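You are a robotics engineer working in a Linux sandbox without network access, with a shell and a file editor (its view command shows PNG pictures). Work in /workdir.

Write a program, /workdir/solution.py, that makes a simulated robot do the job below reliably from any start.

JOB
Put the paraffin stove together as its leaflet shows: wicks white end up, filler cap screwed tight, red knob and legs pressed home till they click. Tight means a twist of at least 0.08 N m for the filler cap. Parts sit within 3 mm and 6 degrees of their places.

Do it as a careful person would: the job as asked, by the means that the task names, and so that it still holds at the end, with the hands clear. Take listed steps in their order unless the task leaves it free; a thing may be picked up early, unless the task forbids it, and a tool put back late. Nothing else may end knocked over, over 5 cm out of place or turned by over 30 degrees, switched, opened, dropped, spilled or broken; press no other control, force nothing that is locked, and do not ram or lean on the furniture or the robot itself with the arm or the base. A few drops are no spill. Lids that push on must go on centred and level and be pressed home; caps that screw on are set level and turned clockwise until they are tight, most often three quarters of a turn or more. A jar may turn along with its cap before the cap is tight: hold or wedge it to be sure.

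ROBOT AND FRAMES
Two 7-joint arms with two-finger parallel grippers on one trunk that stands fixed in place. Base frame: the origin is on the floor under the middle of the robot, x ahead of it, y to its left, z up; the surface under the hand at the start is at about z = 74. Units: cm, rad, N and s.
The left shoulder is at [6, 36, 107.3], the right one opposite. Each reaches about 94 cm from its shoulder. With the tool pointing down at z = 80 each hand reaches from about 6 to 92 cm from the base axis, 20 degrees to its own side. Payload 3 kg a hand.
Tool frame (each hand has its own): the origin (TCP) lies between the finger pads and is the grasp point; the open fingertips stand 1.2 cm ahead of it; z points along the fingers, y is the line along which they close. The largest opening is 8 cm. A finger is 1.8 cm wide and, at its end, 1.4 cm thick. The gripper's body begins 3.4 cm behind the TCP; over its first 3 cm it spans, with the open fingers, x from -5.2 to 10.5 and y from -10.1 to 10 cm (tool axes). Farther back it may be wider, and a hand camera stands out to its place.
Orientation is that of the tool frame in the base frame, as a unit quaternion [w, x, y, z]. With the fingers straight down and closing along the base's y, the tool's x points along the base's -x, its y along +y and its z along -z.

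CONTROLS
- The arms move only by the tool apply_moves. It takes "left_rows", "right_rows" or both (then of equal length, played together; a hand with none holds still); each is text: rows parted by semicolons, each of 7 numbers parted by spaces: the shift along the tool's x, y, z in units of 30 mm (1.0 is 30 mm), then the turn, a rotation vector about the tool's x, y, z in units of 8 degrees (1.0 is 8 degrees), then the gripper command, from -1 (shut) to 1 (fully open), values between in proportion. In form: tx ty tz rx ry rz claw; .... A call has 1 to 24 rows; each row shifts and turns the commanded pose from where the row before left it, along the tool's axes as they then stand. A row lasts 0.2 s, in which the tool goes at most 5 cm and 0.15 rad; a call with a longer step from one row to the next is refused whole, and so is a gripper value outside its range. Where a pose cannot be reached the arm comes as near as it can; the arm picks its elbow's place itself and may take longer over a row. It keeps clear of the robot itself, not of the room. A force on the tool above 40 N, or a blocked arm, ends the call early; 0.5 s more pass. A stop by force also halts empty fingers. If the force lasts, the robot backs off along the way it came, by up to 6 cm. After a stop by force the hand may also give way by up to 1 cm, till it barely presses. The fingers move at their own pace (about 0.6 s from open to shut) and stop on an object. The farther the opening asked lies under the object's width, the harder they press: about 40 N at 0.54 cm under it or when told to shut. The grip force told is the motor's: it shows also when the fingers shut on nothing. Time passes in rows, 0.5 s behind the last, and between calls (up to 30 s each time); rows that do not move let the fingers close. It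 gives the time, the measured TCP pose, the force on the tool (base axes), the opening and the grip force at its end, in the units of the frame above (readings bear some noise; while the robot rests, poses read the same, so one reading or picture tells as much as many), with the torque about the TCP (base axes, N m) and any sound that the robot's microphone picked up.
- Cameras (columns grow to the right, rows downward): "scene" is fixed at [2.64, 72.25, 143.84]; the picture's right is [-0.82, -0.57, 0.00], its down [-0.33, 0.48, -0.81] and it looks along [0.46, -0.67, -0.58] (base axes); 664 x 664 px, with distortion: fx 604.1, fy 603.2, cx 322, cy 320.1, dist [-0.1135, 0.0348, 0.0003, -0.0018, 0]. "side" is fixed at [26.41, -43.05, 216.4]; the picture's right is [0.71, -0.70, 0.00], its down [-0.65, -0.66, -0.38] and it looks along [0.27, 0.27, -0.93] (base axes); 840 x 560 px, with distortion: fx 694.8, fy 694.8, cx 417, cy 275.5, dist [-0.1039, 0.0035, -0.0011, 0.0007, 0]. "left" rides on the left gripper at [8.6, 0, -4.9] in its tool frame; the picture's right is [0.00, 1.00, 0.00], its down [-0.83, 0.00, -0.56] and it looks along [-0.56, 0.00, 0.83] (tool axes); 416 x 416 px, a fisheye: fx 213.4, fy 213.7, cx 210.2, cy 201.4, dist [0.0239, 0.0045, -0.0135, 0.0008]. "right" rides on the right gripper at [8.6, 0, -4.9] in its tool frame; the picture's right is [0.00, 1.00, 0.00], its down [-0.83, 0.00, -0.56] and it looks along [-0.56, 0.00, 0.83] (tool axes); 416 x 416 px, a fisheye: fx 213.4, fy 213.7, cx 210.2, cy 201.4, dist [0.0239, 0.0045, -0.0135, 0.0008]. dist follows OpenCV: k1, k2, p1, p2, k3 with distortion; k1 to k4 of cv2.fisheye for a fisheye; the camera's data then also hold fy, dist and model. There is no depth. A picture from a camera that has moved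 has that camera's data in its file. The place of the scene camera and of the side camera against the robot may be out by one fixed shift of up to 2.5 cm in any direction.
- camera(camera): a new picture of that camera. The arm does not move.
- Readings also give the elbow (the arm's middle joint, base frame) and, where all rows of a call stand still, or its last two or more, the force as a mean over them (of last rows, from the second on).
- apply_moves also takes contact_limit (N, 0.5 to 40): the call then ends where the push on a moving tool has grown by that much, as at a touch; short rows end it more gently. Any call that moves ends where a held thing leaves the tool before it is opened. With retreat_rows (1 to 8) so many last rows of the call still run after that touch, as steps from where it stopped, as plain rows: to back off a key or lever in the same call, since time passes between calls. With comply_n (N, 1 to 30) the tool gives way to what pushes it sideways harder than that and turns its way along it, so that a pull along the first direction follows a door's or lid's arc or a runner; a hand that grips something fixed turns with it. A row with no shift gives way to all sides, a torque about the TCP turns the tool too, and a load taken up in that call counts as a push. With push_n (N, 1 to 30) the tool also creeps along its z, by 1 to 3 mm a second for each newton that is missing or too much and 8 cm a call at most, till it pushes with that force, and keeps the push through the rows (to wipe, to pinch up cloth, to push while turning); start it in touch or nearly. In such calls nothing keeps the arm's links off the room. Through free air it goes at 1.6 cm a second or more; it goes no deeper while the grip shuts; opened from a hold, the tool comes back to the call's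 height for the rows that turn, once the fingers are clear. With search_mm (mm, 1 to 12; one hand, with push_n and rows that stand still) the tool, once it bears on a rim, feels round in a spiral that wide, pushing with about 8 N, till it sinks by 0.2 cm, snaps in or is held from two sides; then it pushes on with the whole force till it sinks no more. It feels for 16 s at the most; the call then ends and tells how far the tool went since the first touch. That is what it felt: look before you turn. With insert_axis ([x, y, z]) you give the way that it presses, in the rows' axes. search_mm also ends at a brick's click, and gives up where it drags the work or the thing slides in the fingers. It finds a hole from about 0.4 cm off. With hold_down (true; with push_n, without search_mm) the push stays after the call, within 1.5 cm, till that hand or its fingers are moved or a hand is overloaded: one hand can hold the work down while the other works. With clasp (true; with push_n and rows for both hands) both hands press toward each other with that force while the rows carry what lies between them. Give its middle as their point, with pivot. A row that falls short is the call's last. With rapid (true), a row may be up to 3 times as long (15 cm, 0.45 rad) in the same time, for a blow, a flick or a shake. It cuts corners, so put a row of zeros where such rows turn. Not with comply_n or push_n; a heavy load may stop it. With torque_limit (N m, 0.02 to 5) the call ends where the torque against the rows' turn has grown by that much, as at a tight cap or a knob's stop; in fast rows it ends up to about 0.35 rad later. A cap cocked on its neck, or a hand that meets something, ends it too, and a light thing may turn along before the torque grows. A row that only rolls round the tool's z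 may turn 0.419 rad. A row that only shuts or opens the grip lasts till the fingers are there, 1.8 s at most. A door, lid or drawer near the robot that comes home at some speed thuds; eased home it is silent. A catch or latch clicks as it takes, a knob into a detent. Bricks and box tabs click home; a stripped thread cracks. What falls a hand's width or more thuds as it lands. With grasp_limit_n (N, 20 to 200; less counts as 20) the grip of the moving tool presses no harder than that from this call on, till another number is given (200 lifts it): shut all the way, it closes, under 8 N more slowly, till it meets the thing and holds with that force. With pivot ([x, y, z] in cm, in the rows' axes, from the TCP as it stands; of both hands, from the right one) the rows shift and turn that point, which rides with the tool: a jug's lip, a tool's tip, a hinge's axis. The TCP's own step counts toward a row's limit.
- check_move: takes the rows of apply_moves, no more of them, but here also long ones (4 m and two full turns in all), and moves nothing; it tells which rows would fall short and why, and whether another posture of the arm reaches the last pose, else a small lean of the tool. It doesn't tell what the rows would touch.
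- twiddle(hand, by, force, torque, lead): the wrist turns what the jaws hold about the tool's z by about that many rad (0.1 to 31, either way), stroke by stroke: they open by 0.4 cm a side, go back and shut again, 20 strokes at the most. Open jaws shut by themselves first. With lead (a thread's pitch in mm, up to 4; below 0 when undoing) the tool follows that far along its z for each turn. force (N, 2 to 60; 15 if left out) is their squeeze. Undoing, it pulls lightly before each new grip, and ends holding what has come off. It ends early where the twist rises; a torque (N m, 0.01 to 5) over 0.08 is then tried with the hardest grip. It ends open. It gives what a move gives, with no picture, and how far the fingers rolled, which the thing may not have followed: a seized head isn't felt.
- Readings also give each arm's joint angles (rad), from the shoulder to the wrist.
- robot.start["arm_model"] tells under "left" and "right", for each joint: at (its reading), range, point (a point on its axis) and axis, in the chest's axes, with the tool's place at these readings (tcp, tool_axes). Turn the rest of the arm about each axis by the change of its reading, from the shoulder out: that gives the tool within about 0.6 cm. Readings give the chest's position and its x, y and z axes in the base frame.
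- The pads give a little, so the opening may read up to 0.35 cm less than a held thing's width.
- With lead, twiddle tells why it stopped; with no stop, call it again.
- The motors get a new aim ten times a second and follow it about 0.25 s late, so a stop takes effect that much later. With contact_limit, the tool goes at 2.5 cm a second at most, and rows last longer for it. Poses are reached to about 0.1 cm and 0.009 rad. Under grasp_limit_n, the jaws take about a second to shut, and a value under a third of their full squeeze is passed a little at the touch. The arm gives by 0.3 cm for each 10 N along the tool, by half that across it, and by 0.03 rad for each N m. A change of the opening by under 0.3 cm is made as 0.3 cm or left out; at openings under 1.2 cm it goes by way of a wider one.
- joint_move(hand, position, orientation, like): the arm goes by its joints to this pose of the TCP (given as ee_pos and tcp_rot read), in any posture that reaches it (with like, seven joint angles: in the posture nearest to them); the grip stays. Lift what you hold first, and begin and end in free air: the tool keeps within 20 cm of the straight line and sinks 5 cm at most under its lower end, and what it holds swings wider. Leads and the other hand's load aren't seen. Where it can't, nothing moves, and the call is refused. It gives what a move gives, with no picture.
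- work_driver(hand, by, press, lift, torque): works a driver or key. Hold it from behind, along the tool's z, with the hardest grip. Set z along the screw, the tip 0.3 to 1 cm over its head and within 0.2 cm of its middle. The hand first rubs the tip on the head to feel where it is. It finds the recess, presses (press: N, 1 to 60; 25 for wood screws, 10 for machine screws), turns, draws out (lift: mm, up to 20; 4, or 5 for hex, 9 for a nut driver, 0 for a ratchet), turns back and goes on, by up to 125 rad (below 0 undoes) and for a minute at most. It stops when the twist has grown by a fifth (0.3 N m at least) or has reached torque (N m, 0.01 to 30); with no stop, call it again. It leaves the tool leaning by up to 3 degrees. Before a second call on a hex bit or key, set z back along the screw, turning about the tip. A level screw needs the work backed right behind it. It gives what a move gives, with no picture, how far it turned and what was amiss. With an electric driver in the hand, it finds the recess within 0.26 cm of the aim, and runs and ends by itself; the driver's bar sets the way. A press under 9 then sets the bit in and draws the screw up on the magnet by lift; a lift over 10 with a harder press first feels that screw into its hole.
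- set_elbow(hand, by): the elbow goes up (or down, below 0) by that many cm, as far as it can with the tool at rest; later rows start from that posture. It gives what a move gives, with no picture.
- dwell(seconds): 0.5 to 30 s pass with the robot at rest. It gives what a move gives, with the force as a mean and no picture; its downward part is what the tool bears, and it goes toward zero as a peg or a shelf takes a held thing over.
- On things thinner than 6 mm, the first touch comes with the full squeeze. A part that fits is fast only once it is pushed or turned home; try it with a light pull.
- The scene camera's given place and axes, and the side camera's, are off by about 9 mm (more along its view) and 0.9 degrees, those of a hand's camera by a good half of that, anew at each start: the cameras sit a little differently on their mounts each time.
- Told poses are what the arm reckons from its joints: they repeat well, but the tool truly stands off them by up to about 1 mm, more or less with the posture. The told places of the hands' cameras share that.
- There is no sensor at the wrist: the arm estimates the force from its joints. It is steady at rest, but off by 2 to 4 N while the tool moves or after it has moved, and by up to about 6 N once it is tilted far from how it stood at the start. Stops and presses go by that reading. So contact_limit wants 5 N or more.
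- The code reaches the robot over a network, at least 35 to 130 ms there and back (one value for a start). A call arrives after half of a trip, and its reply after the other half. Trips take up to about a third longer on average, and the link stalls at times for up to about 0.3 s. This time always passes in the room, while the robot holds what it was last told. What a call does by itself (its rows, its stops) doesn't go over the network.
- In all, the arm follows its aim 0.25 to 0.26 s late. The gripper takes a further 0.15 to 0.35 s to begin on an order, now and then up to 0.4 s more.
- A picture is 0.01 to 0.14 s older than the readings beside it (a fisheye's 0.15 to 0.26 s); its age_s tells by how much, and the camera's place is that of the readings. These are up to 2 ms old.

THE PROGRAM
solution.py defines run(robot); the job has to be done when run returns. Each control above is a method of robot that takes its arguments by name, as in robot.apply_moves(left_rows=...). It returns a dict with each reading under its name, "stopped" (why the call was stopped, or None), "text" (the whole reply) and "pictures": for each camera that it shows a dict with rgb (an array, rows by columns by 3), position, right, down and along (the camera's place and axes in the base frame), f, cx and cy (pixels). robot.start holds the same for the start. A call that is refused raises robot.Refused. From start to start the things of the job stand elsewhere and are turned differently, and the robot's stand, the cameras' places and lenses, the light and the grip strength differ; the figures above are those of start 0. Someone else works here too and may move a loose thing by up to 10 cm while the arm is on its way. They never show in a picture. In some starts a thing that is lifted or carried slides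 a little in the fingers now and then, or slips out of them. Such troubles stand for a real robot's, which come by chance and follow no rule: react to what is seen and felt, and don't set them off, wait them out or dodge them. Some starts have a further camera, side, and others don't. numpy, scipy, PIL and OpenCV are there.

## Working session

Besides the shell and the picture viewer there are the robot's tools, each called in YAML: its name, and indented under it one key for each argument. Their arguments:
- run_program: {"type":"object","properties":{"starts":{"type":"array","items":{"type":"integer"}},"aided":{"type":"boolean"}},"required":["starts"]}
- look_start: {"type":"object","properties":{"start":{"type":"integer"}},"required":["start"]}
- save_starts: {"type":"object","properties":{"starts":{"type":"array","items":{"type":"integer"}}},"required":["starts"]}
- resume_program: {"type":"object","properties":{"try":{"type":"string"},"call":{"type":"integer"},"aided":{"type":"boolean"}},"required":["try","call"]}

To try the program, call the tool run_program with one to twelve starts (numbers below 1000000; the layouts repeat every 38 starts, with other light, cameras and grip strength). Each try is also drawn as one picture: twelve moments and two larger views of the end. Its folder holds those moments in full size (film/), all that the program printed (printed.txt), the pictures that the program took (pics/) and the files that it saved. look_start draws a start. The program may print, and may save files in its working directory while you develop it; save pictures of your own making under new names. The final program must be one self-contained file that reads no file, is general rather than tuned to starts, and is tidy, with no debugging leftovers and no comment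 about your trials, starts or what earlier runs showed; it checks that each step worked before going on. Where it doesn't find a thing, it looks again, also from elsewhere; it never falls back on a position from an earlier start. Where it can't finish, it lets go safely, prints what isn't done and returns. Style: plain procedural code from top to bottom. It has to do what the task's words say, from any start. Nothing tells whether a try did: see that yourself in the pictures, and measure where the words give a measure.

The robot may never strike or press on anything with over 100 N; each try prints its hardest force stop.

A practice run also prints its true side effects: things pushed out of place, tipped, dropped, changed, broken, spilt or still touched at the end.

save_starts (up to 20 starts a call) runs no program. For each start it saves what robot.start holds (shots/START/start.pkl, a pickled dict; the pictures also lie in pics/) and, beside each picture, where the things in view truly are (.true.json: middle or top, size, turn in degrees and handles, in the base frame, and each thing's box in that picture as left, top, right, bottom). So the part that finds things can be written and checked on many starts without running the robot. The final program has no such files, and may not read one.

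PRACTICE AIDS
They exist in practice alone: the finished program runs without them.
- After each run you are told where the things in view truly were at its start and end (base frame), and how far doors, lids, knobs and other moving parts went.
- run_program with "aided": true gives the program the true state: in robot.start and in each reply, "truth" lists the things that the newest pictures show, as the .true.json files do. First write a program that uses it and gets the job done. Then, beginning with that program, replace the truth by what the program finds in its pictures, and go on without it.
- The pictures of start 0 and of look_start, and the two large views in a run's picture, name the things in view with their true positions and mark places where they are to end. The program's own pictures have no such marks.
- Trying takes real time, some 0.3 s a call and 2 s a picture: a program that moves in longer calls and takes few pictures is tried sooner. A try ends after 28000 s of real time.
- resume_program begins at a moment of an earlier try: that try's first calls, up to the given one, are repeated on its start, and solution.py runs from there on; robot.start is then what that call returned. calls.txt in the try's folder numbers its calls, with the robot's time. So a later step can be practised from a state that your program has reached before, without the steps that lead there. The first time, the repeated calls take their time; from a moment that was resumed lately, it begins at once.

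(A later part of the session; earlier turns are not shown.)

```bash
cd /workdir; cat src/a_head.py src/b_motion.py src/c_camera.py
```

```text
"""Puts the wick stove together in the order of its leaflet. Lengths are in cm, angles in rad."""
import math

import cv2
import numpy as np
from scipy.ndimage import map_coordinates
from scipy.spatial.transform import Rotation

UP = np.array([0.0, 0.0, 1.0])
EYE = np.eye(3)
DOWN = np.diag([-1.0, 1.0, -1.0])
SIDE = {'left': 1.0, 'right': -1.0}
OTHER = {'left': 'right', 'right': 'left'}
TABLE, BOARD, RACK = 74.0, 75.2, 76.4
BOARD_HALF = (16.45, 42.9)
CRUISE = 88.5
LENS = np.array([8.6, 0.0, -4.9])
FAR = 1e3
CELL = 0.3
STROKE = math.pi / 3
THIRD = 2 * math.pi / 3
WOOD = np.array([0.40, 0.35, 0.25])

# Places on the tank: radius, bearing in degrees and height above its foot.
MIDDLE = (0.0, 0.0, 0.0)
NECK = (10.2, -40.0, 6.4)
SPINDLE = (10.2, -140.0, 6.8)
TUBES = [(3.9, 22.5 + 45.0 * k, 7.8) for k in range(8)]
SOCKETS = [(9.2, 30.0 + 120.0 * k, 7.2) for k in range(3)]

# Weights of red, green and blue. Wood comes to about zero in 'red' and 'brass'; grey and white are below zero in 'brass'.
TINTS = {'light': np.array([1.0, 1.0, 1.0]), 'green': np.array([-3.0, 3.0, 0.0]), 'red': np.array([3.0, -6.0, 3.0]),
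         'brass': np.array([0.0, 3.0, -4.2]), 'blue': np.array([0.0, 0.0, 3.0])}

state = {}


class Trouble(Exception):
    """A step went wrong and has to be begun again."""


# ---------------------------------------------------------------- geometry

def vec(*values):
    return np.array(values, float)


def norm(v):
    return float(np.linalg.norm(v))


def unit(v):
    return np.asarray(v, float) / (norm(v) + 1e-12)


def turn(w):
    return Rotation.from_rotvec(w).as_matrix()


def turn_of(R):
    return Rotation.from_matrix(R).as_rotvec()


def swing(a, b):
    """The shortest rotation that takes direction a to direction b."""
    axis = np.cross(a, b)
    if norm(axis) < 1e-9:
        axis = np.cross(a, [0.6, 0.8, 0.0])
    return turn(unit(axis) * angle(a, b))


def angle(a, b):
    return math.acos(np.clip(unit(a) @ unit(b), -1.0, 1.0))


def wrap(a):
    return (a + math.pi) % (2 * math.pi) - math.pi


def flat(a):
    return vec(math.cos(a), math.sin(a), 0.0)


def bearing(v):
    return math.atan2(v[1], v[0])


def at_height(p, z):
    return vec(p[0], p[1], z)


def spun(a):
    return np.array([[math.cos(a), -math.sin(a), 0.0], [math.sin(a), math.cos(a), 0.0], [0.0, 0.0, 1.0]])


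def upright(yaw):
    """Fingers straight down, the camera looking along the given bearing."""
    return spun(yaw) @ DOWN


def compose(outer, inner):
    return outer[0] + outer[1] @ inner[0], outer[1] @ inner[1]


def inverse(pose):
    return -pose[1].T @ pose[0], pose[1].T


def raised(pose, by):
    return pose[0] + UP * by, pose[1]


def pointing(axis):
    """A frame with z along the axis and y level."""
    return spun(bearing(axis)) @ turn([0.0, angle(UP, axis), 0.0])


def polar(place):
    return place[0] * flat(math.radians(place[1])) + UP * place[2]


def on_tank(place):
    p, R = state['tank']
    return p + R @ polar(place)


# ---------------------------------------------------------------- moving
# A pose is a pair of a position and a rotation matrix.

def call(name, **arguments):
    try:
        state['reading'] = getattr(state['robot'], name)(**arguments)
    except state['robot'].Refused as refusal:
        raise Trouble(str(refusal))
    state['heard'] += ' ' + str(state['reading'].get('heard') or '')
    return state['reading']


def read(hand, name):
    return np.array(state['reading'][hand + '_' + name], float)


def tool(hand):
    w, x, y, z = read(hand, 'tcp_rot')
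    return read(hand, 'ee_pos'), Rotation.from_quat([x, y, z, w]).as_matrix()


def shoulder(hand):
    return vec(6.0, 36.0 * SIDE[hand], 107.3)


def easy_yaw(hand, p):
    """The yaw in the middle of the wrist's range."""
    return bearing(p - shoulder(hand)) - 0.8 * SIDE[hand]


def wrist(hand, pose):
    p, R = pose
    behind_hand = p - 20.7 * R[:, 2]
    way = shoulder(hand) - behind_hand
    return behind_hand + 8.8 * unit(way - (way @ R[:, 2]) * R[:, 2])


def stretch(hand, pose):
    return norm(wrist(hand, pose) - shoulder(hand))


def bend(hand, pose):
    """How far the tool is bent down from the line of the forearm, with the elbow up."""
    way, z = wrist(hand, pose) - shoulder(hand), pose[1][:, 2]
    at_wrist = math.acos(np.clip((39.3 ** 2 - 32.7 ** 2 + way @ way) / (2 * 39.3 * norm(way)), -1.0, 1.0))
    return math.pi - angle(UP, way) - at_wrist - 0.21 - math.atan2(z @ flat(bearing(way)), -z[2])


def yaw_and_lean(hand, pose):
    """Splits an orientation into a yaw within the wrist's range and a lean from the vertical."""
    p, R = pose
    lean = swing(-UP, R[:, 2])
    return easy_yaw(hand, p) + wrap(bearing(-(lean.T @ R)[:, 0]) - easy_yaw(hand, p)), turn_of(lean)


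def between(hand, start, end, step, sweep=0.145):
    """The poses of a straight move, in steps no longer than step and sweep."""
    (yaw0, lean0), (yaw1, lean1) = yaw_and_lean(hand, start), yaw_and_lean(hand, end)
    if abs(wrap(yaw1 - yaw0)) < 0.3:
        yaw1 = yaw0 + wrap(yaw1 - yaw0)
    count = max(1, math.ceil(max(norm(end[0] - start[0]) / step, (abs(yaw1 - yaw0) + norm(lean1 - lean0)) / sweep)))
    return [(start[0] + (end[0] - start[0]) * t, turn(lean0 + (lean1 - lean0) * t) @ upright(yaw0 + (yaw1 - yaw0) * t))
            for t in np.arange(1, count + 1) / count]


def rows_through(hand, poses, step, sweep=0.145):
    path = [tool(hand)]
    for pose in poses:
        path += between(hand, path[-1], pose, step, sweep)
    return [np.r_[R0.T @ (p1 - p0) / 3.0, turn_of(R0.T @ R1) / math.radians(8)]
            for (p0, R0), (p1, R1) in zip(path, path[1:])]


def as_text(hand, rows):
    claw = state['jaws'][hand] / 4.0 - 1.0
    return '; '.join(' '.join('%.5f' % v for v in [*row, claw]) for row in rows)


def play(hand, rows, **options):
    for k in range(0, len(rows), 24):
        reply = call('apply_moves', **{hand + '_rows': as_text(hand, rows[k:k + 24])}, **options)
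        if reply['stopped'] or 'out of reach' in reply['text']:
            break
    return reply


def still(count):
    return [np.zeros(6)] * count


def in_reach(hand, poses):
    rows = rows_through(hand, poses, 200.0, 1.1)
    try:
        return 'every row is in reach' in state['robot'].check_move(**{hand + '_rows': as_text(hand, rows)})['text']
    except state['robot'].Refused:
        return False


def touch(hand, pose, step, limit):
    """Moves until the push on the tool has grown by the limit; tells whether it has."""
    stopped = play(hand, rows_through(hand, [pose], step) + still(2), contact_limit=limit)['stopped']
    if stopped and 'left the tool' in stopped:
        raise Trouble(stopped)
    return bool(stopped)


def misses(hand, pose):
    p, R = tool(hand)
    return max(norm(p - pose[0]), 10 * norm(turn_of(R.T @ pose[1])))


def move(hand, *poses, step=4.0, **options):
    """Goes through the poses in straight lines."""
    for way in (poses, poses[-1:]):
        stopped = play(hand, rows_through(hand, way, step) + still(2), **options)['stopped']
        if stopped:
            raise Trouble(stopped)
        if misses(hand, poses[-1]) < 0.6:
            return
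        if misses(hand, poses[-1]) > 2.0:
            break
    raise Trouble('the %s hand did not get to its place' % hand)


def lower(hand, pose, step, limit):
    """Goes down to a pose, feeling for things in the way; a first stop may be the arm's own friction."""
    if touch(hand, pose, step, limit):
        move(hand, raised(tool(hand), 1.0), step=0.5)
        move(hand, pose, step=0.3, contact_limit=limit + 3)
    elif misses(hand, pose) > 0.6:
        raise Trouble('the %s hand did not get down to its place' % hand)


def jaws(hand, width):
    state['jaws'][hand] = float(np.clip(width, 0.0, 8.0))
    play(hand, still(4))
    return float(read(hand, 'opening'))


# ---------------------------------------------------------------- seeing

def make_shot(hand, picture):
    rgb = cv2.GaussianBlur(np.asarray(picture['rgb'], np.float32), (0, 0), 0.6) * state['balance'][hand]
    shot = {'hand': hand, 'rgb': rgb, 'tool': tool(hand), 'gap': float(read(hand, 'opening')),
            'eye': np.array(picture['position'], float),
            'axes': np.array([picture['right'], picture['down'], picture['along']], float).T,
            'focus': vec(picture['f'], picture['fy']), 'centre': vec(picture['cx'], picture['cy']),
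            'lens': np.array(picture['dist'], float), 'layers': {}}
    shot['clear'] = clear_view(shot)
    return shot


def look(hand):
    return make_shot(hand, state['robot'].camera(camera=hand)['pictures'][hand])


def tint(shot, name):
    """How much of a colour each pixel has, whatever its brightness."""
    return (shot['rgb'] @ TINTS[name] / (shot['rgb'].sum(2) + 30.0)).astype(np.float32)


def camera(shot):
    """The camera's true place and axes: the told ones, corrected by how it sits on its mount."""
    mount = state['mount'][shot['hand']]
    return shot['eye'] + shot['axes'] @ mount[:3], shot['axes'] @ turn(mount[3:])


def lens_gain(shot, theta):
    k, t = shot['lens'], theta * theta
    return 1 + t * (k[0] + t * (k[1] + t * (k[2] + t * k[3])))


def project(shot, points):
    eye, axes = camera(shot)
    q = (np.asarray(points) - eye) @ axes
    radius = np.hypot(q[..., 0], q[..., 1]) + 1e-9
    theta = np.minimum(np.arctan2(radius, q[..., 2]), 1.45)
    return q[..., :2] * (theta * lens_gain(shot, theta) / radius)[..., None] * shot['focus'] + shot['centre']


def sight(shot, pixels):
    """The directions in which the pixels look."""
    q = (np.asarray(pixels, float) - shot['centre']) / shot['focus']
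    radius = np.linalg.norm(q, axis=-1) + 1e-9
    theta = radius
    for _ in range(6):
        theta = radius / lens_gain(shot, np.minimum(theta, 1.45))
    rays = np.concatenate([q * (np.sin(theta) / radius)[..., None], np.cos(theta)[..., None]], -1)
    return rays @ camera(shot)[1].T


def on_level(shot, pixels, z):
    eye, rays = camera(shot)[0], sight(shot, pixels)
    return eye + rays * ((z - eye[2]) / np.minimum(rays[..., 2], -0.05))[..., None]


def corners(xs, ys, zs):
    return np.array([[x, y, z] for x in xs for y in ys for z in zs], float)


def clear_view(shot):
    """The part of a picture that neither the lens's rim nor the hand itself covers."""
    height, width = shot['rgb'].shape[:2]
    mask = np.zeros((height, width), np.uint8)
    cv2.circle(mask, tuple(int(v) for v in shot['centre']), int(1.09 * shot['focus'][0]), 1, -1)
    mask[:3], mask[:, :3], mask[:, -3:] = 0, 0, 0
    p, R = shot['tool']
    half = shot['gap'] / 2
    edge = project(shot, p + np.array([[3.0, y, -3.3] for y in np.linspace(-12, 12, 13)]) @ R.T)
    cv2.fillPoly(mask, [np.vstack([edge, [[width * 2, height], [-width, height]]]).astype(np.int32)], 0)
    for side in (-1, 1):
        tip = corners((-1, 1), (side * (half - 0.05), side * (half + 1.55)), (1.3, -1.0))
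        root = corners((-1.1, 1.1), (side * (half + 0.4), side * (half + 3.0)), (-2.0, -3.6))
        for piece in (tip, np.vstack([tip[1::2], root])):
            cv2.fillConvexPoly(mask, cv2.convexHull(project(shot, p + piece @ R.T).astype(np.int32)), 0)
    return mask.astype(np.float32)


def sample(image, pixels):
    if image.ndim == 3:
        return np.stack([sample(image[..., k], pixels) for k in range(3)], -1)
    return map_coordinates(image, [pixels[..., 1], pixels[..., 0]], order=1, mode='constant')


def ramp(values, low, high):
    return np.clip((values - low) / (high - low), 0.0, 1.0).astype(np.float32)


def layer(shot, name):
    """How well each pixel matches a kind of surface, from 0 to 1."""
    if name not in shot['layers']:
        red, green, brass = (tint(shot, colour) for colour in ('red', 'green', 'brass'))
        light = np.log(shot['rgb'].sum(2) + 20.0)
        if name == 'dark':
            hollow = cv2.morphologyEx(light, cv2.MORPH_BLACKHAT, np.ones((25, 25), np.uint8))
            match = ramp(hollow, 0.25, 0.7) * ramp(green, 0.15, 0.05) * ramp(brass, 0.15, 0.0)
        elif name == 'rim':
            blue = np.log(shot['rgb'][..., 2] + 15.0)
            match = ramp(cv2.morphologyEx(blue, cv2.MORPH_TOPHAT, np.ones((7, 7), np.uint8)), 0.08, 0.3)
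        else:
            match = {'red': ramp(red, 0.45, 0.9), 'green': ramp(green, 0.0, 0.2), 'pale': ramp(brass, -0.1, -0.25),
                     'brass': ramp(brass, 0.22, 0.45) * ramp(green, 0.12, 0.02) * ramp(red, 0.1, -0.1),
                     'wood': ramp(brass, -0.2, -0.1) * ramp(green, 0.02, -0.05),
                     'light': ramp(light, 5.0, 6.7)}[name]
        shot['layers'][name] = match
    return shot['layers'][name]


# ---------------------------------------------------------------- searching the table
# A mark is (kind of surface, height above the board, weight, shape); a shape is a ring's radii or a box's bounds.

def grid(middle, reach):
    """Ground points round a middle, as rows along x and columns along y."""
    xs, ys = (middle[k] + np.arange(-reach[k], reach[k] + CELL / 2, CELL) for k in (0, 1))
    return np.stack([*np.meshgrid(xs, ys, indexing='ij'), np.zeros((len(xs), len(ys)))], -1)


def from_above(shots, name, points):
    """A kind of surface laid over points of one height and summed over the shots, and the sum of their weights."""
    total, weight = 0.0, 0.0
    for shot in shots:
        pixels = project(shot, points).astype(np.float32)
        ways = camera(shot)[0] - points
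        seen = cv2.remap(shot['clear'], pixels, None, cv2.INTER_LINEAR)
        seen = seen * (np.maximum(ways[..., 2], 0.0) / np.linalg.norm(ways, axis=-1)) ** 2
        total, weight = total + seen * cv2.remap(layer(shot, name), pixels, None, cv2.INTER_LINEAR), weight + seen
    return total / (weight + 1e-3), np.minimum(weight / 0.3, 1.0)


def kernel(shape, heading):
    cells = math.ceil((shape[1] if len(shape) == 2 else math.hypot(*np.abs(shape).reshape(2, 2).max(1))) / CELL)
    x, y = np.meshgrid(*[np.arange(-cells, cells + 1) * CELL] * 2, indexing='ij')
    u, v = x * math.cos(heading) + y * math.sin(heading), y * math.cos(heading) - x * math.sin(heading)
    if len(shape) == 2:
        inside = (np.hypot(u, v) >= shape[0]) & (np.hypot(u, v) <= shape[1])
    else:
        inside = (u >= shape[0]) & (u <= shape[1]) & (v >= shape[2]) & (v <= shape[3])
    return inside.astype(np.float32) / inside.sum()


def hunt(shots, marks, points, headings=(0.0,), allowed=True, count=1, apart=2.5):
    """The places where the marks show best, as (score, point, heading)."""
    plans = {(name, z): from_above(shots, name, points + UP * (BOARD + z)) for name, z in {m[:2] for m in marks}}
    scores = np.zeros((len(headings), *points.shape[:2]))
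    for k, heading in enumerate(headings):
        for name, z, weight, shape in marks:
            match, seen = plans[name, z]
            total, share = (cv2.filter2D(np.float32(image), -1, kernel(shape, heading), borderType=cv2.BORDER_CONSTANT)
                            for image in (match * seen, seen))
            scores[k] += weight * total / np.maximum(share, 0.6)
    best = np.where(allowed, scores.max(0), -9.0)
    found = []
    for _ in range(count):
        i, j = np.unravel_index(np.argmax(best), best.shape)
        found.append((float(best[i, j]), points[i, j], headings[scores[:, i, j].argmax()]))
        best[np.linalg.norm(points - points[i, j], axis=-1) < apart] = -9.0
    return found


# ---------------------------------------------------------------- fitting outlines to pictures
# An outline is a list of curves in a part's own frame: (tint, kind, points, tangents, outward normals).
# The kind is +1 where the tint is higher inside, -1 where it is lower and 'line' for a thin bright line.
# The tint 'any' takes every change of colour for an edge.

def circle(middle, radius, count):
    a = (np.arange(count) + 0.5) * 2 * math.pi / max(count, 1)
    normals = np.stack([np.cos(a), np.sin(a), 0 * a], 1)
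    return middle + radius * normals, np.cross(UP, normals), normals


def stroke(start, end, normal, count):
    return np.linspace(start, end, count), np.tile(unit(end - start), (count, 1)), np.tile(normal, (count, 1))


def joined(curves):
    return tuple(np.concatenate(column) for column in zip(*curves))


def only(curve, keep):
    return tuple(array[keep] for array in curve)


def facing(eye, curve):
    return ((eye - curve[0]) * curve[2]).sum(1) > 0


def cylinder(eye, radius, low, high, count, ends=(True, True), sides=8):
    """The silhouette of a cylinder round the z axis."""
    pieces = []
    for z, sign, wanted in ((low, -1, ends[0]), (high, 1, ends[1])):
        points, tangents, normals = rim = circle(UP * z, radius, count)
        keep = (facing(eye, rim) != ((eye[2] - z) * sign > 0)) & wanted
        pieces.append((points[keep], tangents[keep], normals[keep] + sign * UP))
    distance = math.hypot(eye[0], eye[1])
    for side in (-1, 1) if distance > 1.1 * radius else ():
        normal = flat(bearing(eye) + side * math.acos(radius / distance))
        inset = (high - low) / sides / 2
        pieces.append(stroke(radius * normal + UP * (low + inset), radius * normal + UP * (high - inset), normal, sides))
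    return joined(pieces)


def behind(eye, points, foot, axis, radius, length):
    """Which points a cylinder hides from the eye."""
    start = eye - foot
    ways = points - eye
    h0, dh = start @ axis, ways @ axis + 1e-9
    a, b = start - h0 * axis, ways - np.outer(dh, axis)
    ends = np.sort(np.stack([-h0 / dh, (length - h0) / dh]), 0)
    low, high = np.maximum(ends[0], 0.0), np.minimum(ends[1], 0.985)
    t = np.clip(-(b @ a) / ((b * b).sum(1) + 1e-9), low, np.maximum(low, high))
    return (low < high) & (np.linalg.norm(a + t[:, None] * b, axis=1) < radius)


def edges(shot, outline, pose, reach, screens):
    """Looks across the outline for edges: the points, the pixels they move per cm, the gaps and their weights."""
    p, R = pose
    eye = camera(shot)[0]
    steps = np.arange(-reach - 2, reach + 2.01, 0.5)
    found = [(np.zeros((0, 3)), np.zeros((0, 3)), np.zeros(0), np.zeros(0))]
    for name, kind, points, tangents, normals in outline((eye - p) @ R):
        points = p + points @ R.T
        pixels = project(shot, points)
        keep = sample(shot['clear'], pixels) > 0.99
        for screen in shot.get('screens', screens):
            keep &= ~behind(eye, points, *screen)
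        if not keep.any():
            continue
        points, pixels, tangents, normals = points[keep], pixels[keep], tangents[keep] @ R.T, normals[keep] @ R.T
        rates = (project(shot, points[:, None] + 0.01 * np.eye(3)) - pixels[:, None]) / 0.01
        along = np.einsum('ni,nij->nj', tangents, rates)
        across = np.stack([along[:, 1], -along[:, 0]], 1) / (np.linalg.norm(along, axis=1)[:, None] + 1e-9)
        across *= np.where(np.einsum('ni,nij,nj->n', normals, rates, across) < 0, -1.0, 1.0)[:, None]
        zoom = np.maximum(1.0, 15.0 / np.linalg.norm(points - eye, axis=1))[:, None]
        line = pixels[:, None] + steps[:, None] * (across * zoom)[:, None]
        colours = sample(shot['rgb'], line)
        colours = colours / (colours.sum(2).mean(1) + 60.0)[:, None, None]
        if name == 'any':
            fall = colours[:, 2:-6] - colours[:, 6:-2]
            response = np.abs(fall.sum(2)) / 2 + 3 * np.abs(fall - fall.mean(2, keepdims=True)).sum(2)
        elif kind == 'line':
            response = (2 * colours[:, 4:-4] - colours[:, :-8] - colours[:, 8:]) @ TINTS[name]
        else:
            response = (colours[:, 2:-6] - colours[:, 6:-2]) @ TINTS[name] * kind
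        response = response * (sample(shot['clear'], line[:, 4:-4]) > 0.99)
        offsets = steps[4:-4]
        best = np.clip((response * np.exp(-0.7 * (offsets / reach) ** 2)).argmax(1), 1, len(offsets) - 2)
        a, b, c = (response[np.arange(len(best)), best + k] for k in (-1, 0, 1))
        gaps = offsets[best] + 0.25 * np.clip((c - a) / np.maximum(2 * b - a - c, 1e-6), -2, 2)
        weights = ramp(b, 0.02, 0.12) * (b > np.maximum(a, c) - 0.1 * b)
        found.append((points, np.einsum('nij,nj->ni', rates, across / zoom), gaps, weights))
    return joined(found)


def fit(shots, outline, pose, slack, reaches=(8, 5, 3, 2, 2), screens=(), about=None, mount=False):
    """Moves a pose until its outline lies on the pictures' edges; returns it and the share of edges that agree.

    slack tells how far the pose may be off, in shift and in turn, along and about the frame given as about.
    With mount the camera's seat on the hand is fitted too.
    """
    p, R = pose
    pivot, frame = about or (p, np.eye(3))
    hand = shots[0]['hand']
    slack = np.r_[slack, [0.7] * 3 + [0.012] * 3] if mount else np.array(slack, float)
    moved = np.r_[np.zeros(6), state['mount'][hand]][:len(slack)]
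    for reach in reaches:
        blocks = []
        for shot in shots:
            points, rates, gaps, weights = edges(shot, outline, (p, R), reach, screens)
            eye, axes = camera(shot)
            J = np.hstack([rates @ frame, np.cross(points - pivot, rates) @ frame,
                           -rates @ axes, -np.cross(points - eye, rates) @ axes])
            blocks.append((J[:, :len(slack)], gaps, weights))
        J, gaps, weights = joined(blocks)
        if len(gaps) < 8:
            return (p, R), 0.0
        change = np.zeros(len(slack))
        for scale in (reach, reach / 2, reach / 3, reach / 4, reach / 4):
            w = weights / (1 + ((gaps - J @ change) / scale) ** 2) ** 2 / max(1.0, reach / 2)
            change = np.linalg.solve(J.T @ (J * w[:, None]) + np.diag(slack ** -2.0),
                                     J.T @ (w * gaps) - moved / slack ** 2)
        shift, twist, moved = frame @ change[:3], turn(frame @ change[3:6]), moved + change
        p, R, pivot = pivot + twist @ (p - pivot) + shift, twist @ R, pivot + shift
        if mount:
            state['mount'][hand] = moved[6:]
    whole = sum(len(curve[2]) for shot in shots for curve in outline((camera(shot)[0] - p) @ R))
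    return (p, R), float(np.sum(weights * (np.abs(gaps - J @ change) < 0.9)) / max(len(gaps), 0.3 * whole))
```

```bash
cd /workdir; cat src/d_tank.py src/e_parts.py src/f_find.py
```

```text
# ---------------------------------------------------------------- the tank, the board and the leaflet

def tank_silhouette(eye):
    """Where the lines of sight graze the tank's rounded upper or lower edge."""
    middles, tangents, normals = circle(UP * 4.38, 10.85, 90)
    for upper in (True, False):
        out, up = ((eye - middles) * normals).sum(1), eye[2] - middles[:, 2]
        slope = np.arctan2(up, out) - np.arccos(1.0 / np.maximum(np.hypot(out, up), 1.0))
        middles[upper & (slope < 0), 2] = 1.27
    normals = normals * np.cos(slope)[:, None] + UP * np.sin(slope)[:, None]
    return middles + normals, tangents, normals


def tank_outline(eye):
    done = state['done']
    curves = [('green', 1, *tank_silhouette(eye))]
    if ('heat shield', 0) not in done:
        curves.append(('green', -1, *circle(UP * 6.32, 7.67, 70)))
    for k, tube in enumerate(TUBES):
        if ('wick', k) not in done and ('inner sleeve', 0) not in done:
            curves.append(('light', 'line', *circle(polar(tube), 0.70, 12)))
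    for k, socket in enumerate(SOCKETS):
        if ('leg', k) not in done:
            curves.append(('light', 'line', *circle(polar(socket), 0.845, 20)))
    if ('filler cap', 0) not in done:
        curves.append(('light', 1, *circle(polar(NECK), 0.76, 16)))
    if ('red knob', 0) not in done:
        curves.append(('green', -1, *circle(polar(SPINDLE) - UP * 1.4, 0.85, 16)))
    for name, k in done if ('inner sleeve', 0) in done else ():
        if name in ('filler cap', 'red knob', 'leg'):
            foot = at_height(polar(PARTS[name]['places'][k]), PARTS[name].get('home', PARTS[name]['seat']))
            curves += [(*curve[:2], curve[2] + foot, *curve[3:]) for curve in outline_of(name)(eye - foot)]
    return curves


def tank_middle(shots):
    """Where a green ring round a grey or covered middle shows best, and how well."""
    marks = [('green', 5.3, 1.0, (8.3, 11.2)), ('green', 5.3, -0.5, (0.0, 7.0)), ('wood', 5.3, -1.0, (0.0, 7.0))]
    score, middle, _ = hunt(shots, marks, grid((62, 0), (42, 56)))[0]
    return middle, score


def tank_yaw(shots, middle):
    """The yaw that puts the neck and the spindle on the spots that are neither green nor grey."""
    ring = circle(at_height(middle, BOARD + 5.7), 1.0, 360)[2]
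    profile = np.zeros(360)
    for shot in shots:
        spots = ramp(tint(shot, 'green'), 0.05, -0.05) * np.maximum(ramp(tint(shot, 'brass'), 0.0, 0.3), layer(shot, 'red'))
        for radius in (9.8, 10.2, 10.6):
            profile += sample(spots * shot['clear'], project(shot, at_height(middle, BOARD + 5.7) + radius * ring))
    profile = sum(np.roll(profile, k) for k in range(-4, 5))
    score = np.sqrt(np.roll(profile, -int(NECK[1]))) + np.sqrt(np.roll(profile, -int(SPINDLE[1])))
    return math.radians(np.argmax(score) + 0.5)


def white_balance(shots, middle):
    """The gains that give the board round the tank its usual colour."""
    ring = circle(middle, 15.0, 120)[0]
    colours = np.concatenate([sample(shot['rgb'] * (layer(shot, 'wood') * shot['clear'] > 0.9)[..., None],
                                     project(shot, ring)) for shot in shots])
    colours = colours[(colours[:, 0] > 60) & (colours[:, 0] < 250)]
    lightest = colours[colours[:, 1] / colours[:, 0] >= np.median(colours[:, 1] / colours[:, 0])]
    return np.float32(WOOD / np.median(lightest / lightest.sum(1, keepdims=True), 0))


def board_outline(eye):
    curves = []
    for k in range(4):
        normal, along = flat(k * math.pi / 2), flat((k + 1) * math.pi / 2)
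        middle, half = normal * BOARD_HALF[k % 2], 0.95 * along * BOARD_HALF[1 - k % 2]
        curves.append(stroke(middle - half, middle + half, normal, int(norm(half))))
    edge = joined(curves)
    return [('light', 1, *only(edge, ~facing(eye, edge)))]


def find_board(shots):
    a, b = BOARD_HALF
    bands = [((a - 2, a, -b, b), (a, a + 2, -b, b)), ((-a, 2 - a, -b, b), (-a - 2, -a, -b, b)),
             ((-a, a, b - 2, b), (-a, a, b, b + 2)), ((-a, a, -b, 2 - b), (-a, a, -b - 2, -b))]
    marks = [('light', 0.0, weight, shape) for band in bands for weight, shape in zip((1.0, -1.0), band)]
    points = grid(state['tank'][0], (32, 66))
    under_tank = (np.abs(points - state['tank'][0])[..., :2] < [10, 18]).all(-1)
    _, middle, yaw = hunt(shots, marks, points, np.radians(np.arange(-10, 11, 1.0)), under_tank)[0]
    return fit(shots, board_outline, (at_height(middle, BOARD), spun(yaw)), [1, 1, 0.001, 1e-4, 1e-4, 0.02])


def find_leaflet(shots):
    """The middle of the leaflet's foot and the way it leans, or None."""
    points = grid(state['tank'][0] + vec(20, -20, 0), (30, 55))
    marks = [('pale', TABLE - BOARD, 1.0, (0, 2, -20, 20)), ('wood', TABLE - BOARD, 1.0, (-2, 0, -20, 20)),
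             ('wood', TABLE - BOARD, -1.0, (0, 2, -20, 20)), ('wood', TABLE - BOARD, 0.3, (0, 2, 22, 26))]
    behind_board = ((points - state['board'][0]) @ state['board'][1])[..., 0] > BOARD_HALF[0]
    score, foot, yaw = hunt(shots, marks, points, np.radians(np.arange(-15, 16, 2.0)), behind_board)[0]
    return score, at_height(foot, TABLE), spun(yaw)


def view_pose(target, yaw, ahead, above, lean=(0.0, 0.0)):
    """A pose from which the target lies so far towards the camera's side of the fingers and so far beyond them."""
    R = upright(yaw) @ turn([*lean, 0.0])
    return target - R[:, 0] * ahead - R[:, 2] * above, R


# ---------------------------------------------------------------- the parts
# A part's own frame has its origin in the middle of its lower end and z along its axis.

def pan_outline(eye):
    curves = [cylinder(eye, 10.64, 0.0, 1.7, 90)]
    for z in (0.0, 1.7):
        points, tangents, normals = rim = circle(UP * z, 10.22, 90)
        curves.append(only((points, tangents, -normals), facing(eye, rim) == (z > 0)))
    for k in range(3):
        boss = 9.2 * flat(k * THIRD)
        points, tangents, normals = cylinder(eye - boss, 1.1, 0.0, 1.17, 20, sides=2)
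        curves.append(only((points + boss, tangents, normals), np.linalg.norm((points + boss)[:, :2], axis=1) < 9.3))
        curves.append(circle(boss + UP * 1.17, 0.42, 8))
        along = flat((k + 0.5) * THIRD)
        for normal in (np.cross(UP, along), np.cross(along, UP)):
            z = 0.86 if eye @ normal > 0.19 else 2.7
            curves.append(stroke(3.8 * along + 0.19 * normal + UP * z, 8.5 * along + 0.19 * normal + UP * z, normal, 10))
    return [('light', -1, *joined(curves))]


def leg_outline(eye, bare):
    shaft = cylinder(eye, 0.58, 0.15 if bare else 2.5, 11.0, 24, (bare, False), 16)
    step = only(cylinder(eye, 0.5, 11.0, 11.12, 24, (False, True), 1), slice(0, 12))
    step = only(step, np.abs(step[0] @ unit(np.cross(UP, eye))) > 0.42)
    return joined([shaft, step, cylinder(eye, 0.35, 11.5, 12.2, 0, sides=2), cylinder(eye, 0.18, 12.5, 12.6, 12, (False, True), 1)])


def outline_of(name, bare=False):
    """A part's outline; bare adds the lower end, which a rack or a guide would hide."""
    def outline(eye):
        if name == 'filler cap':
            shape = cylinder(eye, 1.44, 0.08, 1.72, 36, sides=3)
            return [('brass', 1, *shape), ('any', 1, *shape)]
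        if name == 'red knob':
            return [('red', 1, *cylinder(eye, 1.3, 0.0, 1.85, 36, sides=3))]
        if name == 'wick' and bare:
            collar = circle(UP * 3.7, 0.49, 24)
            collar = only((*collar[:2], np.tile(UP, (24, 1))), facing(eye, collar))
            return [('any', 1, *joined([cylinder(eye, 0.4, 0.1, 1.0, 24, (True, False), 1), cylinder(eye, 0.49, 0.8, 3.5, 0)])),
                    ('brass', 1, *collar), ('brass', -1, *cylinder(eye, 0.38, 3.9, 4.7, 16, (False, True), 2))]
        if name == 'wick':
            return [('brass', 1, *cylinder(eye, 0.49, 1.6, 3.5, 12, (False, False), 6)),
                    ('brass', -1, *cylinder(eye, 0.38, 3.9, 4.7, 16, (False, True), 2))]
        if name == 'leg':
            return [('any' if bare else 'light', -1, *leg_outline(eye, bare))]
        if name == 'inner sleeve':
            shape = cylinder(eye, 2.8, 0.0, 8.14, 40, (True, False), 12)
            lid = circle(UP * 8.14, 2.8, 40)
            return [('any', 1, *shape), ('brass', -1, *only(lid, (eye[2] > 10.0) | facing(eye, lid)))]
        if name == 'outer sleeve':
            return [('blue', 'line', *circle(UP * 8.19, 5.145, 70)), ('any', 1, *cylinder(eye, 5.22, 0.0, 8.0, 50, (True, False)))]
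        if name == 'heat shield':
            return [('blue', 'line', *circle(UP * 9.5, 7.32, 80)), ('green', 1, *cylinder(eye, 7.35, 0.0, 9.0, 60, (True, False)))]
        return pan_outline(eye)
    return outline


def spot(name, z, inner, around):
    return [(name, z, 1.0, (0.0, inner)), (name, z, -1.0, (around, around + 0.7))]


def hoop(name, z, radius, width):
    return [(name, z, 1.0, (radius - width, radius + width)), (name, z, -0.5, (radius + 1.2, radius + 2.0)),
            (name, z, -0.5, (radius - 2.0, radius - 1.2))]


def bar(name, z, length, width):
    return [(name, z, 1.0, (-length, length, -width, width)), (name, z, -0.5, (-length, length, width + 1.0, width + 1.7)),
            (name, z, -0.5, (-length, length, -width - 1.7, -width - 1.0)),
            (name, z, -0.25, (length + 1.0, length + 1.7, -width, width)),
            (name, z, -0.25, (-length - 1.7, -length - 1.0, -width, width))]


# In the order of the leaflet. radius, height, wall: its size; places: where it belongs on the tank;
# seat, entry: the height of its lower end above the tank's foot when it is home and when it meets its guide;
# width: the opening when it is held; grips: the heights to hold it at; beside: where, if not on its axis;
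# standing, lying: the marks by which it is found; sure: the share of its edges that have to be seen.
PARTS = {
    'filler cap': dict(radius=1.5, height=1.8, places=[NECK], seat=5.6, home=5.25, entry=6.4, caught=0.3, hover=4.0, width=2.85, grips=(1.45, 1.75),
                       standing=spot('brass', 0.5, 1.0, 2.4), sure=0.4),
    'red knob': dict(radius=1.35, height=1.85, places=[SPINDLE], seat=5.5, entry=6.8, caught=1.15, hover=4.5, width=2.7, grips=(1.45, 1.75),
                     standing=spot('red', 0.5, 1.0, 2.4), sure=0.4),
    'wick': dict(radius=0.5, height=4.7, places=TUBES, seat=6.35, entry=7.8, caught=1.25, hover=7.0, width=0.86, grips=(3.2, 3.6, 4.1),
                 standing=spot('pale', 4.4, 0.31, 0.9) + spot('brass', 2.5, 0.31, 1.5),
                 rod=('brass', 3.7), rack=(2.6, 2.6), sure=0.4),
    'inner sleeve': dict(radius=2.85, height=8.6, places=[MIDDLE], seat=6.4, entry=7.8, caught=0.4, hover=7.0, width=5.63, grips=(7.2, 6.2),
                         standing=spot('pale', 8.2, 2.4, 3.6), lying=bar('pale', 2.2, 3.9, 2.2), sure=0.4),
    'outer sleeve': dict(radius=5.25, height=8.2, wall=0.25, places=[MIDDLE], seat=6.35, entry=7.2, caught=0.8, hover=11.0, width=0.3,
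                         grips=(7.2,), beside=[(0, 5.12), (0, -5.12)], standing=hoop('rim', 7.9, 5.15, 0.3), sure=0.3),
    'heat shield': dict(radius=7.42, height=9.5, wall=0.25, places=[MIDDLE], seat=6.35, entry=7.2, caught=0.8, hover=11.0, width=0.3,
                        grips=(8.5,), beside=[(0, 7.28), (0, -7.28)],
                        standing=hoop('pale', 9.2, 7.3, 0.3) + [('green', 4.5, 0.5, (7.0, 7.6))], sure=0.3),
    'leg': dict(radius=0.6, height=12.6, places=SOCKETS, seat=5.2, entry=7.2, caught=1.5, hover=5.0, width=1.14, grips=(10.3, 11.0),
                standing=[mark for z in (3.5, 7.0, 10.5) for mark in spot('dark', z, 0.31, 1.5)],
                rod=('dark', 12.0), rack=(1.7, 3.0), sure=0.4),
    'pan support': dict(radius=10.65, height=2.75, wall=0.45, places=[MIDDLE], seat=16.35, entry=17.8, caught=0.5, hover=4.5, width=0.38,
                        grips=(2.0,), beside=[(4.3, 0), (-4.3, 0), (5.8, 0), (-5.8, 0)],
                        standing=hoop('dark', 0.8, 10.45, 0.3), sure=0.35),
}
SQUAT = ('filler cap', 'red knob')
RACKED = ('wick', 'leg')
CLICKING = ('red knob', 'leg')


def seat_of(item):
    name, k = item
    return at_height(on_tank(PARTS[name]['places'][k]), state['tank'][0][2] + PARTS[name]['seat'])


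def home_of(item):
    """A part's pose on the stove; the bosses of the pan support lie over the sockets."""
    return seat_of(item), state['tank'][1] @ spun(math.radians(SOCKETS[0][1]))


def middle_of(name, pose):
    return pose[0] + pose[1][:, 2] * PARTS[name]['height'] / 2


def tilt_of(pose):
    return angle(UP, pose[1][:, 2])


def flipped(name, pose):
    return pose[0] + pose[1][:, 2] * PARTS[name]['height'], pointing(-pose[1][:, 2])


def has_fallen(name, pose):
    return name in RACKED and tilt_of(pose) > 0.1


# ---------------------------------------------------------------- finding the parts
# state['loose'] holds, for each kind of part, the poses of those that are not on the stove yet.

LEVEL = [1.0, 1.0, 0.02, 1e-3, 1e-3, 0.3]
FREE = [1.0, 1.0, 0.5, 0.3, 0.3, 0.3]


def past_edge(point):
    """How far a point lies outside the board, and the way out."""
    p, R = state['board']
    local = (point - p) @ R
    over = np.abs(local[:2]) - BOARD_HALF
    k = int(np.argmax(over))
    return over[k], R[:, k] * np.sign(local[k])


def across_edge(name, point, z, yaw):
    """The pose of a part that stands on both the table and the board's edge, with its axis at height z over the point."""
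    radius, height = PARTS[name]['radius'] - 0.05, PARTS[name]['height']
    over, out = past_edge(point)
    tilts = np.linspace(math.asin((BOARD - TABLE) / (2 * radius)), 0.7, 200)
    feet = (BOARD - TABLE) / np.tan(tilts) - radius * np.cos(tilts)
    steady = np.minimum.accumulate(feet + height / 2 * np.sin(tilts)) > 0
    tilt = tilts[np.argmin(np.abs(feet + z * np.sin(tilts) - over) + FAR * ~steady)]
    foot = at_height(point - out * z * math.sin(tilt), TABLE + radius * math.sin(tilt))
    return foot, turn(np.cross(UP, out) * tilt) @ spun(yaw)


def standing_poses(name, point, yaw=0.0):
    """The ways a part can stand with its middle near a point: on the board, on the table or across the edge."""
    radius = PARTS[name]['radius']
    over = past_edge(point)[0]
    poses = [(at_height(point, BOARD), spun(yaw))] if over < 1.0 else []
    if over > radius - 1.0:
        poses.append((at_height(point, TABLE), spun(yaw)))
    if -0.7 < over < radius + 1.5 and name not in RACKED:
        poses.append(across_edge(name, point, PARTS[name]['height'] * (0.5 if name in SQUAT else 0.9), yaw))
    return poses


def lying_pose(name, point, heading):
    level = BOARD if past_edge(point)[0] < 0 else TABLE
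    middle = at_height(point, level + PARTS[name]['radius'] - 0.03)
    return middle - flat(heading) * PARTS[name]['height'] / 2, pointing(flat(heading))


def fit_part(shots, name, pose, slack, reaches=(6, 4, 3, 2, 2)):
    """Fits a part's pose; a round part does not turn about its own axis."""
    about = middle_of(name, pose), np.eye(3)
    pose, quality = fit(shots, outline_of(name, has_fallen(name, pose)), pose, slack, reaches, screens_but(name), about)
    return (pose if name == 'pan support' else (pose[0], pointing(pose[1][:, 2]))), quality


def screens_but(name):
    """The cylinders that can hide something: the tank and the big parts."""
    screens = [(state['tank'][0], UP, 11.3, 5.3)]
    for other in ('inner sleeve', 'outer sleeve', 'heat shield'):
        if other != name and (other, 0) in state['done']:
            screens.append((seat_of((other, 0)), UP, PARTS[other]['radius'] + 0.1, PARTS[other]['height']))
    return screens


def fit_resting(shots, name, pose):
    """Fits a part that rests as the first guess does; a pose in which it could not stay counts for less."""
    radius, height = PARTS[name]['radius'], PARTS[name]['height']
    pose, quality = fit_part(shots, name, pose, LEVEL)
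    slanting = 0.03 < tilt_of(pose) < 1.0
    for _ in range(2 * slanting):
        pose = across_edge(name, middle_of(name, pose), height / 2, bearing(pose[1][:, 0]))
        pose, quality = fit_part(shots, name, pose, LEVEL, (4, 3, 2, 2))
    over = past_edge(middle_of(name, pose))[0]
    if slanting:
        can_stay = -0.3 < over < radius + 0.8
    elif placed(pose, hull_of(name))[:, 2].min() > BOARD - 0.5:
        can_stay = over < 0.3
    else:
        can_stay = over > min(radius, height / 2) - 0.25
    return pose, quality * (1.0 - 0.05 * slanting if can_stay else 0.7)


def best_pose(shots, name, guesses):
    """The best of several first guesses; a part that fits none of them well may lean on something else."""
    pose, quality = max((fit_resting(shots, name, guess) for guess in guesses), key=lambda result: result[1])
    if name not in RACKED:
        free, better = fit_part(shots, name, pose, FREE, (4, 3, 2, 2))
        if better > quality + (0.25 if name in SQUAT else 0.08):
            return free, better
    return pose, quality


def guesses_at(name, point):
    yaws = np.arange(8) * THIRD / 8 if name == 'pan support' else [0.0]
    guesses = [guess for yaw in yaws for guess in standing_poses(name, point, yaw)]
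    if name in SQUAT:
        guesses += [lying_pose(name, point, heading) for heading in np.arange(4) * math.pi / 4]
    return guesses


def agreement(shots, colour, points):
    """The share of the pictures that show a kind of surface at the points; one or two alone count for less."""
    total, count = 0.0, 0.0
    for shot in shots:
        pixels = project(shot, points).astype(np.float32)
        seen = cv2.remap(shot['clear'], pixels, None, cv2.INTER_LINEAR)
        total, count = total + seen * cv2.remap(layer(shot, colour), pixels, None, cv2.INTER_LINEAR), count + seen
    return total / np.maximum(count, 2.2 + 0.1 * len(shots))


def leaning_in(shots, name, hole):
    """First guesses for a wick or leg that leans in a hole of its rack."""
    slopes = grid((0, 0), (7.2, 7.2)) / 8.0 + UP
    ways, mouth = slopes / np.linalg.norm(slopes, axis=-1, keepdims=True), at_height(hole, RACK + 0.1)
    scores = sum(agreement(shots, colour, mouth + ways * (z - 1.0)) for colour, z, weight, _ in PARTS[name]['standing'] if weight > 0)
    way = ways.reshape(-1, 3)[np.argmax(cv2.blur(scores, (3, 3)))]
    return [(mouth - way * depth, pointing(way)) for depth in (0.2, 0.7, 1.2)] * bool(scores.max() > 0.7)


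def best_rod(cloud, radius, length):
    """The points that make up the rod with the most points in it and the fewest close round it."""
    pairs = cloud[np.random.default_rng(0).integers(len(cloud), size=(2, 40000))]
    spans = np.linalg.norm(pairs[0] - pairs[1], axis=1)
    best, most = np.zeros(len(cloud), bool), 0.0
    for start, end in zip(*pairs[:, (spans > 0.55 * length) & (spans < length)][:, :1500]):
        ways = cloud - (start + end) / 2
        along = ways @ unit(end - start)
        across = np.sqrt(np.abs((ways * ways).sum(1) - along ** 2)) + FAR * (np.abs(along) > 0.65 * length)
        score = np.sum(across < radius + 0.15) - 0.5 * np.sum(np.abs(across - radius - 1.0) < 0.4)
        if score > most:
            best, most = across < radius + 0.15, score
    return best


def rods_in(cloud, radius, length):
    """Lists of first guesses for the rods that a cloud of points holds."""
    found = []
    while len(found) < 5 and len(cloud) > 20:
        rod = cloud[best_rod(cloud, radius, length)]
        if len(rod) < 5 * length:
            break
        axis = np.linalg.svd(rod - rod.mean(0), full_matrices=False)[2][0]
        middle = rod.mean(0) + axis * np.percentile((rod - rod.mean(0)) @ axis, [3, 97]).mean()
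        found.append([(middle - way * (length / 2 + slide), pointing(way)) for way in (axis, -axis) for slide in (0, -0.5, 0.5)])
        cloud = cloud[distances(cloud, np.array([solid(found[-1][0], length, 0.0)])) > 1.0]
    return found


def fallen_rods(shots, name, points, allowed, standing):
    """The poses and qualities of wicks or legs that lean or lie in any way."""
    part = PARTS[name]
    colour, length = part['rod']
    solids = np.array([*room(*state['loose'][name])] + [solid(pose, part['height'], 0.9) for pose in standing])
    cloud = np.vstack([points[allowed & (agreement(shots, colour, points + UP * z) > 0.7)] + UP * z
                       for z in np.arange(TABLE + CELL, RACK + 1.5 + length / 2, CELL)])
    cloud = cloud[::1 + len(cloud) // 30000]
    groups = rods_in(cloud[distances(cloud, solids) > 0.15], part['radius'], length)
    groups += [leaning_in(shots, name, hole) for kind, hole in state['racks']
               if kind == name and all(norm(hole - pose[0]) > 1.0 for pose in standing)]
    found = []
    for guesses in filter(None, groups):
        fits = [fit_part(shots, name, guess, FREE, (8, 6, 4, 3, 2, 2)) for guess in guesses]
        pose, quality = max(fits, key=lambda result: result[1])
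        note('rod', name, middle_of(name, pose), round(math.degrees(tilt_of(pose))), [round(q, 2) for _, q in fits])
        if TABLE - 0.4 < placed(pose, hull_of(name))[:, 2].min() < RACK + 0.6:
            found.append((pose, quality - 0.12))
    return found


def missing(name):
    return len(PARTS[name]['places']) - sum(item[0] == name for item in state['done'])


def distinct(name, found):
    """Of (pose, quality, score) entries the surest for each place, the surest first."""
    kept = []
    for entry in sorted(found, key=lambda entry: -entry[1] * entry[2]):
        ways = [middle_of(name, entry[0]) - middle_of(name, other[0]) for other in kept]
        if all(norm(way[:2]) > 2.0 * PARTS[name]['radius'] for way in ways):
            kept.append(entry)
    return kept


def candidates(shots, name, middle, reach):
    """The poses round a middle at which the pictures show this kind of part, as (pose, quality, score)."""
    part = PARTS[name]
    points = grid(at_height(middle, BOARD), np.add(reach, part['radius'] + 4.0))
    on_board = np.abs((points - state['board'][0]) @ state['board'][1])
    allowed = (on_board[..., 0] < BOARD_HALF[0] + 16) & (on_board[..., 1] < BOARD_HALF[1] + 14)
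    allowed &= (np.abs(points - middle)[..., :2] <= reach).all(-1)
    allowed &= np.linalg.norm((points - state['tank'][0])[..., :2], axis=-1) > 11.0 + part['radius']
    on_leaflet = (points - state['leaflet'][0]) @ state['leaflet'][1]
    allowed &= (on_leaflet[..., 0] < 1.5 - part['radius']) | (np.abs(on_leaflet[..., 1]) > 21.0)
    wanted = missing(name)
    spots = hunt(shots, part['standing'], points, allowed=allowed, count=wanted + 3 + 5 * (name in RACKED))
    usual = max(spots[wanted - 1][0], 0.05)
    found = [(*best_pose(shots, name, guesses_at(name, point)), score) for score, point, _ in spots if score > 0.5 * usual]
    for pose in state['loose'][name]:
        if (np.abs(middle_of(name, pose) - middle)[:2] <= reach).all():
            found.append((*fit_part(shots, name, pose, FREE if has_fallen(name, pose) else LEVEL), 0.7 * usual))
    if 'lying' in part:
        for score, point, heading in hunt(shots, part['lying'], points, np.arange(18) * math.pi / 18, allowed, 3):
            found.append((*best_pose(shots, name, [lying_pose(name, point, heading + k * math.pi) for k in (0, 1)]), score))
    standing = [pose for pose, quality, _ in distinct(name, found) if quality > part['sure'] and tilt_of(pose) < 0.1]
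    if name in RACKED and len(standing) < wanted:
        found += [(*result, 0.7 * usual) for result in fallen_rods(shots, name, points, allowed, standing)]
    return distinct(name, found)
```

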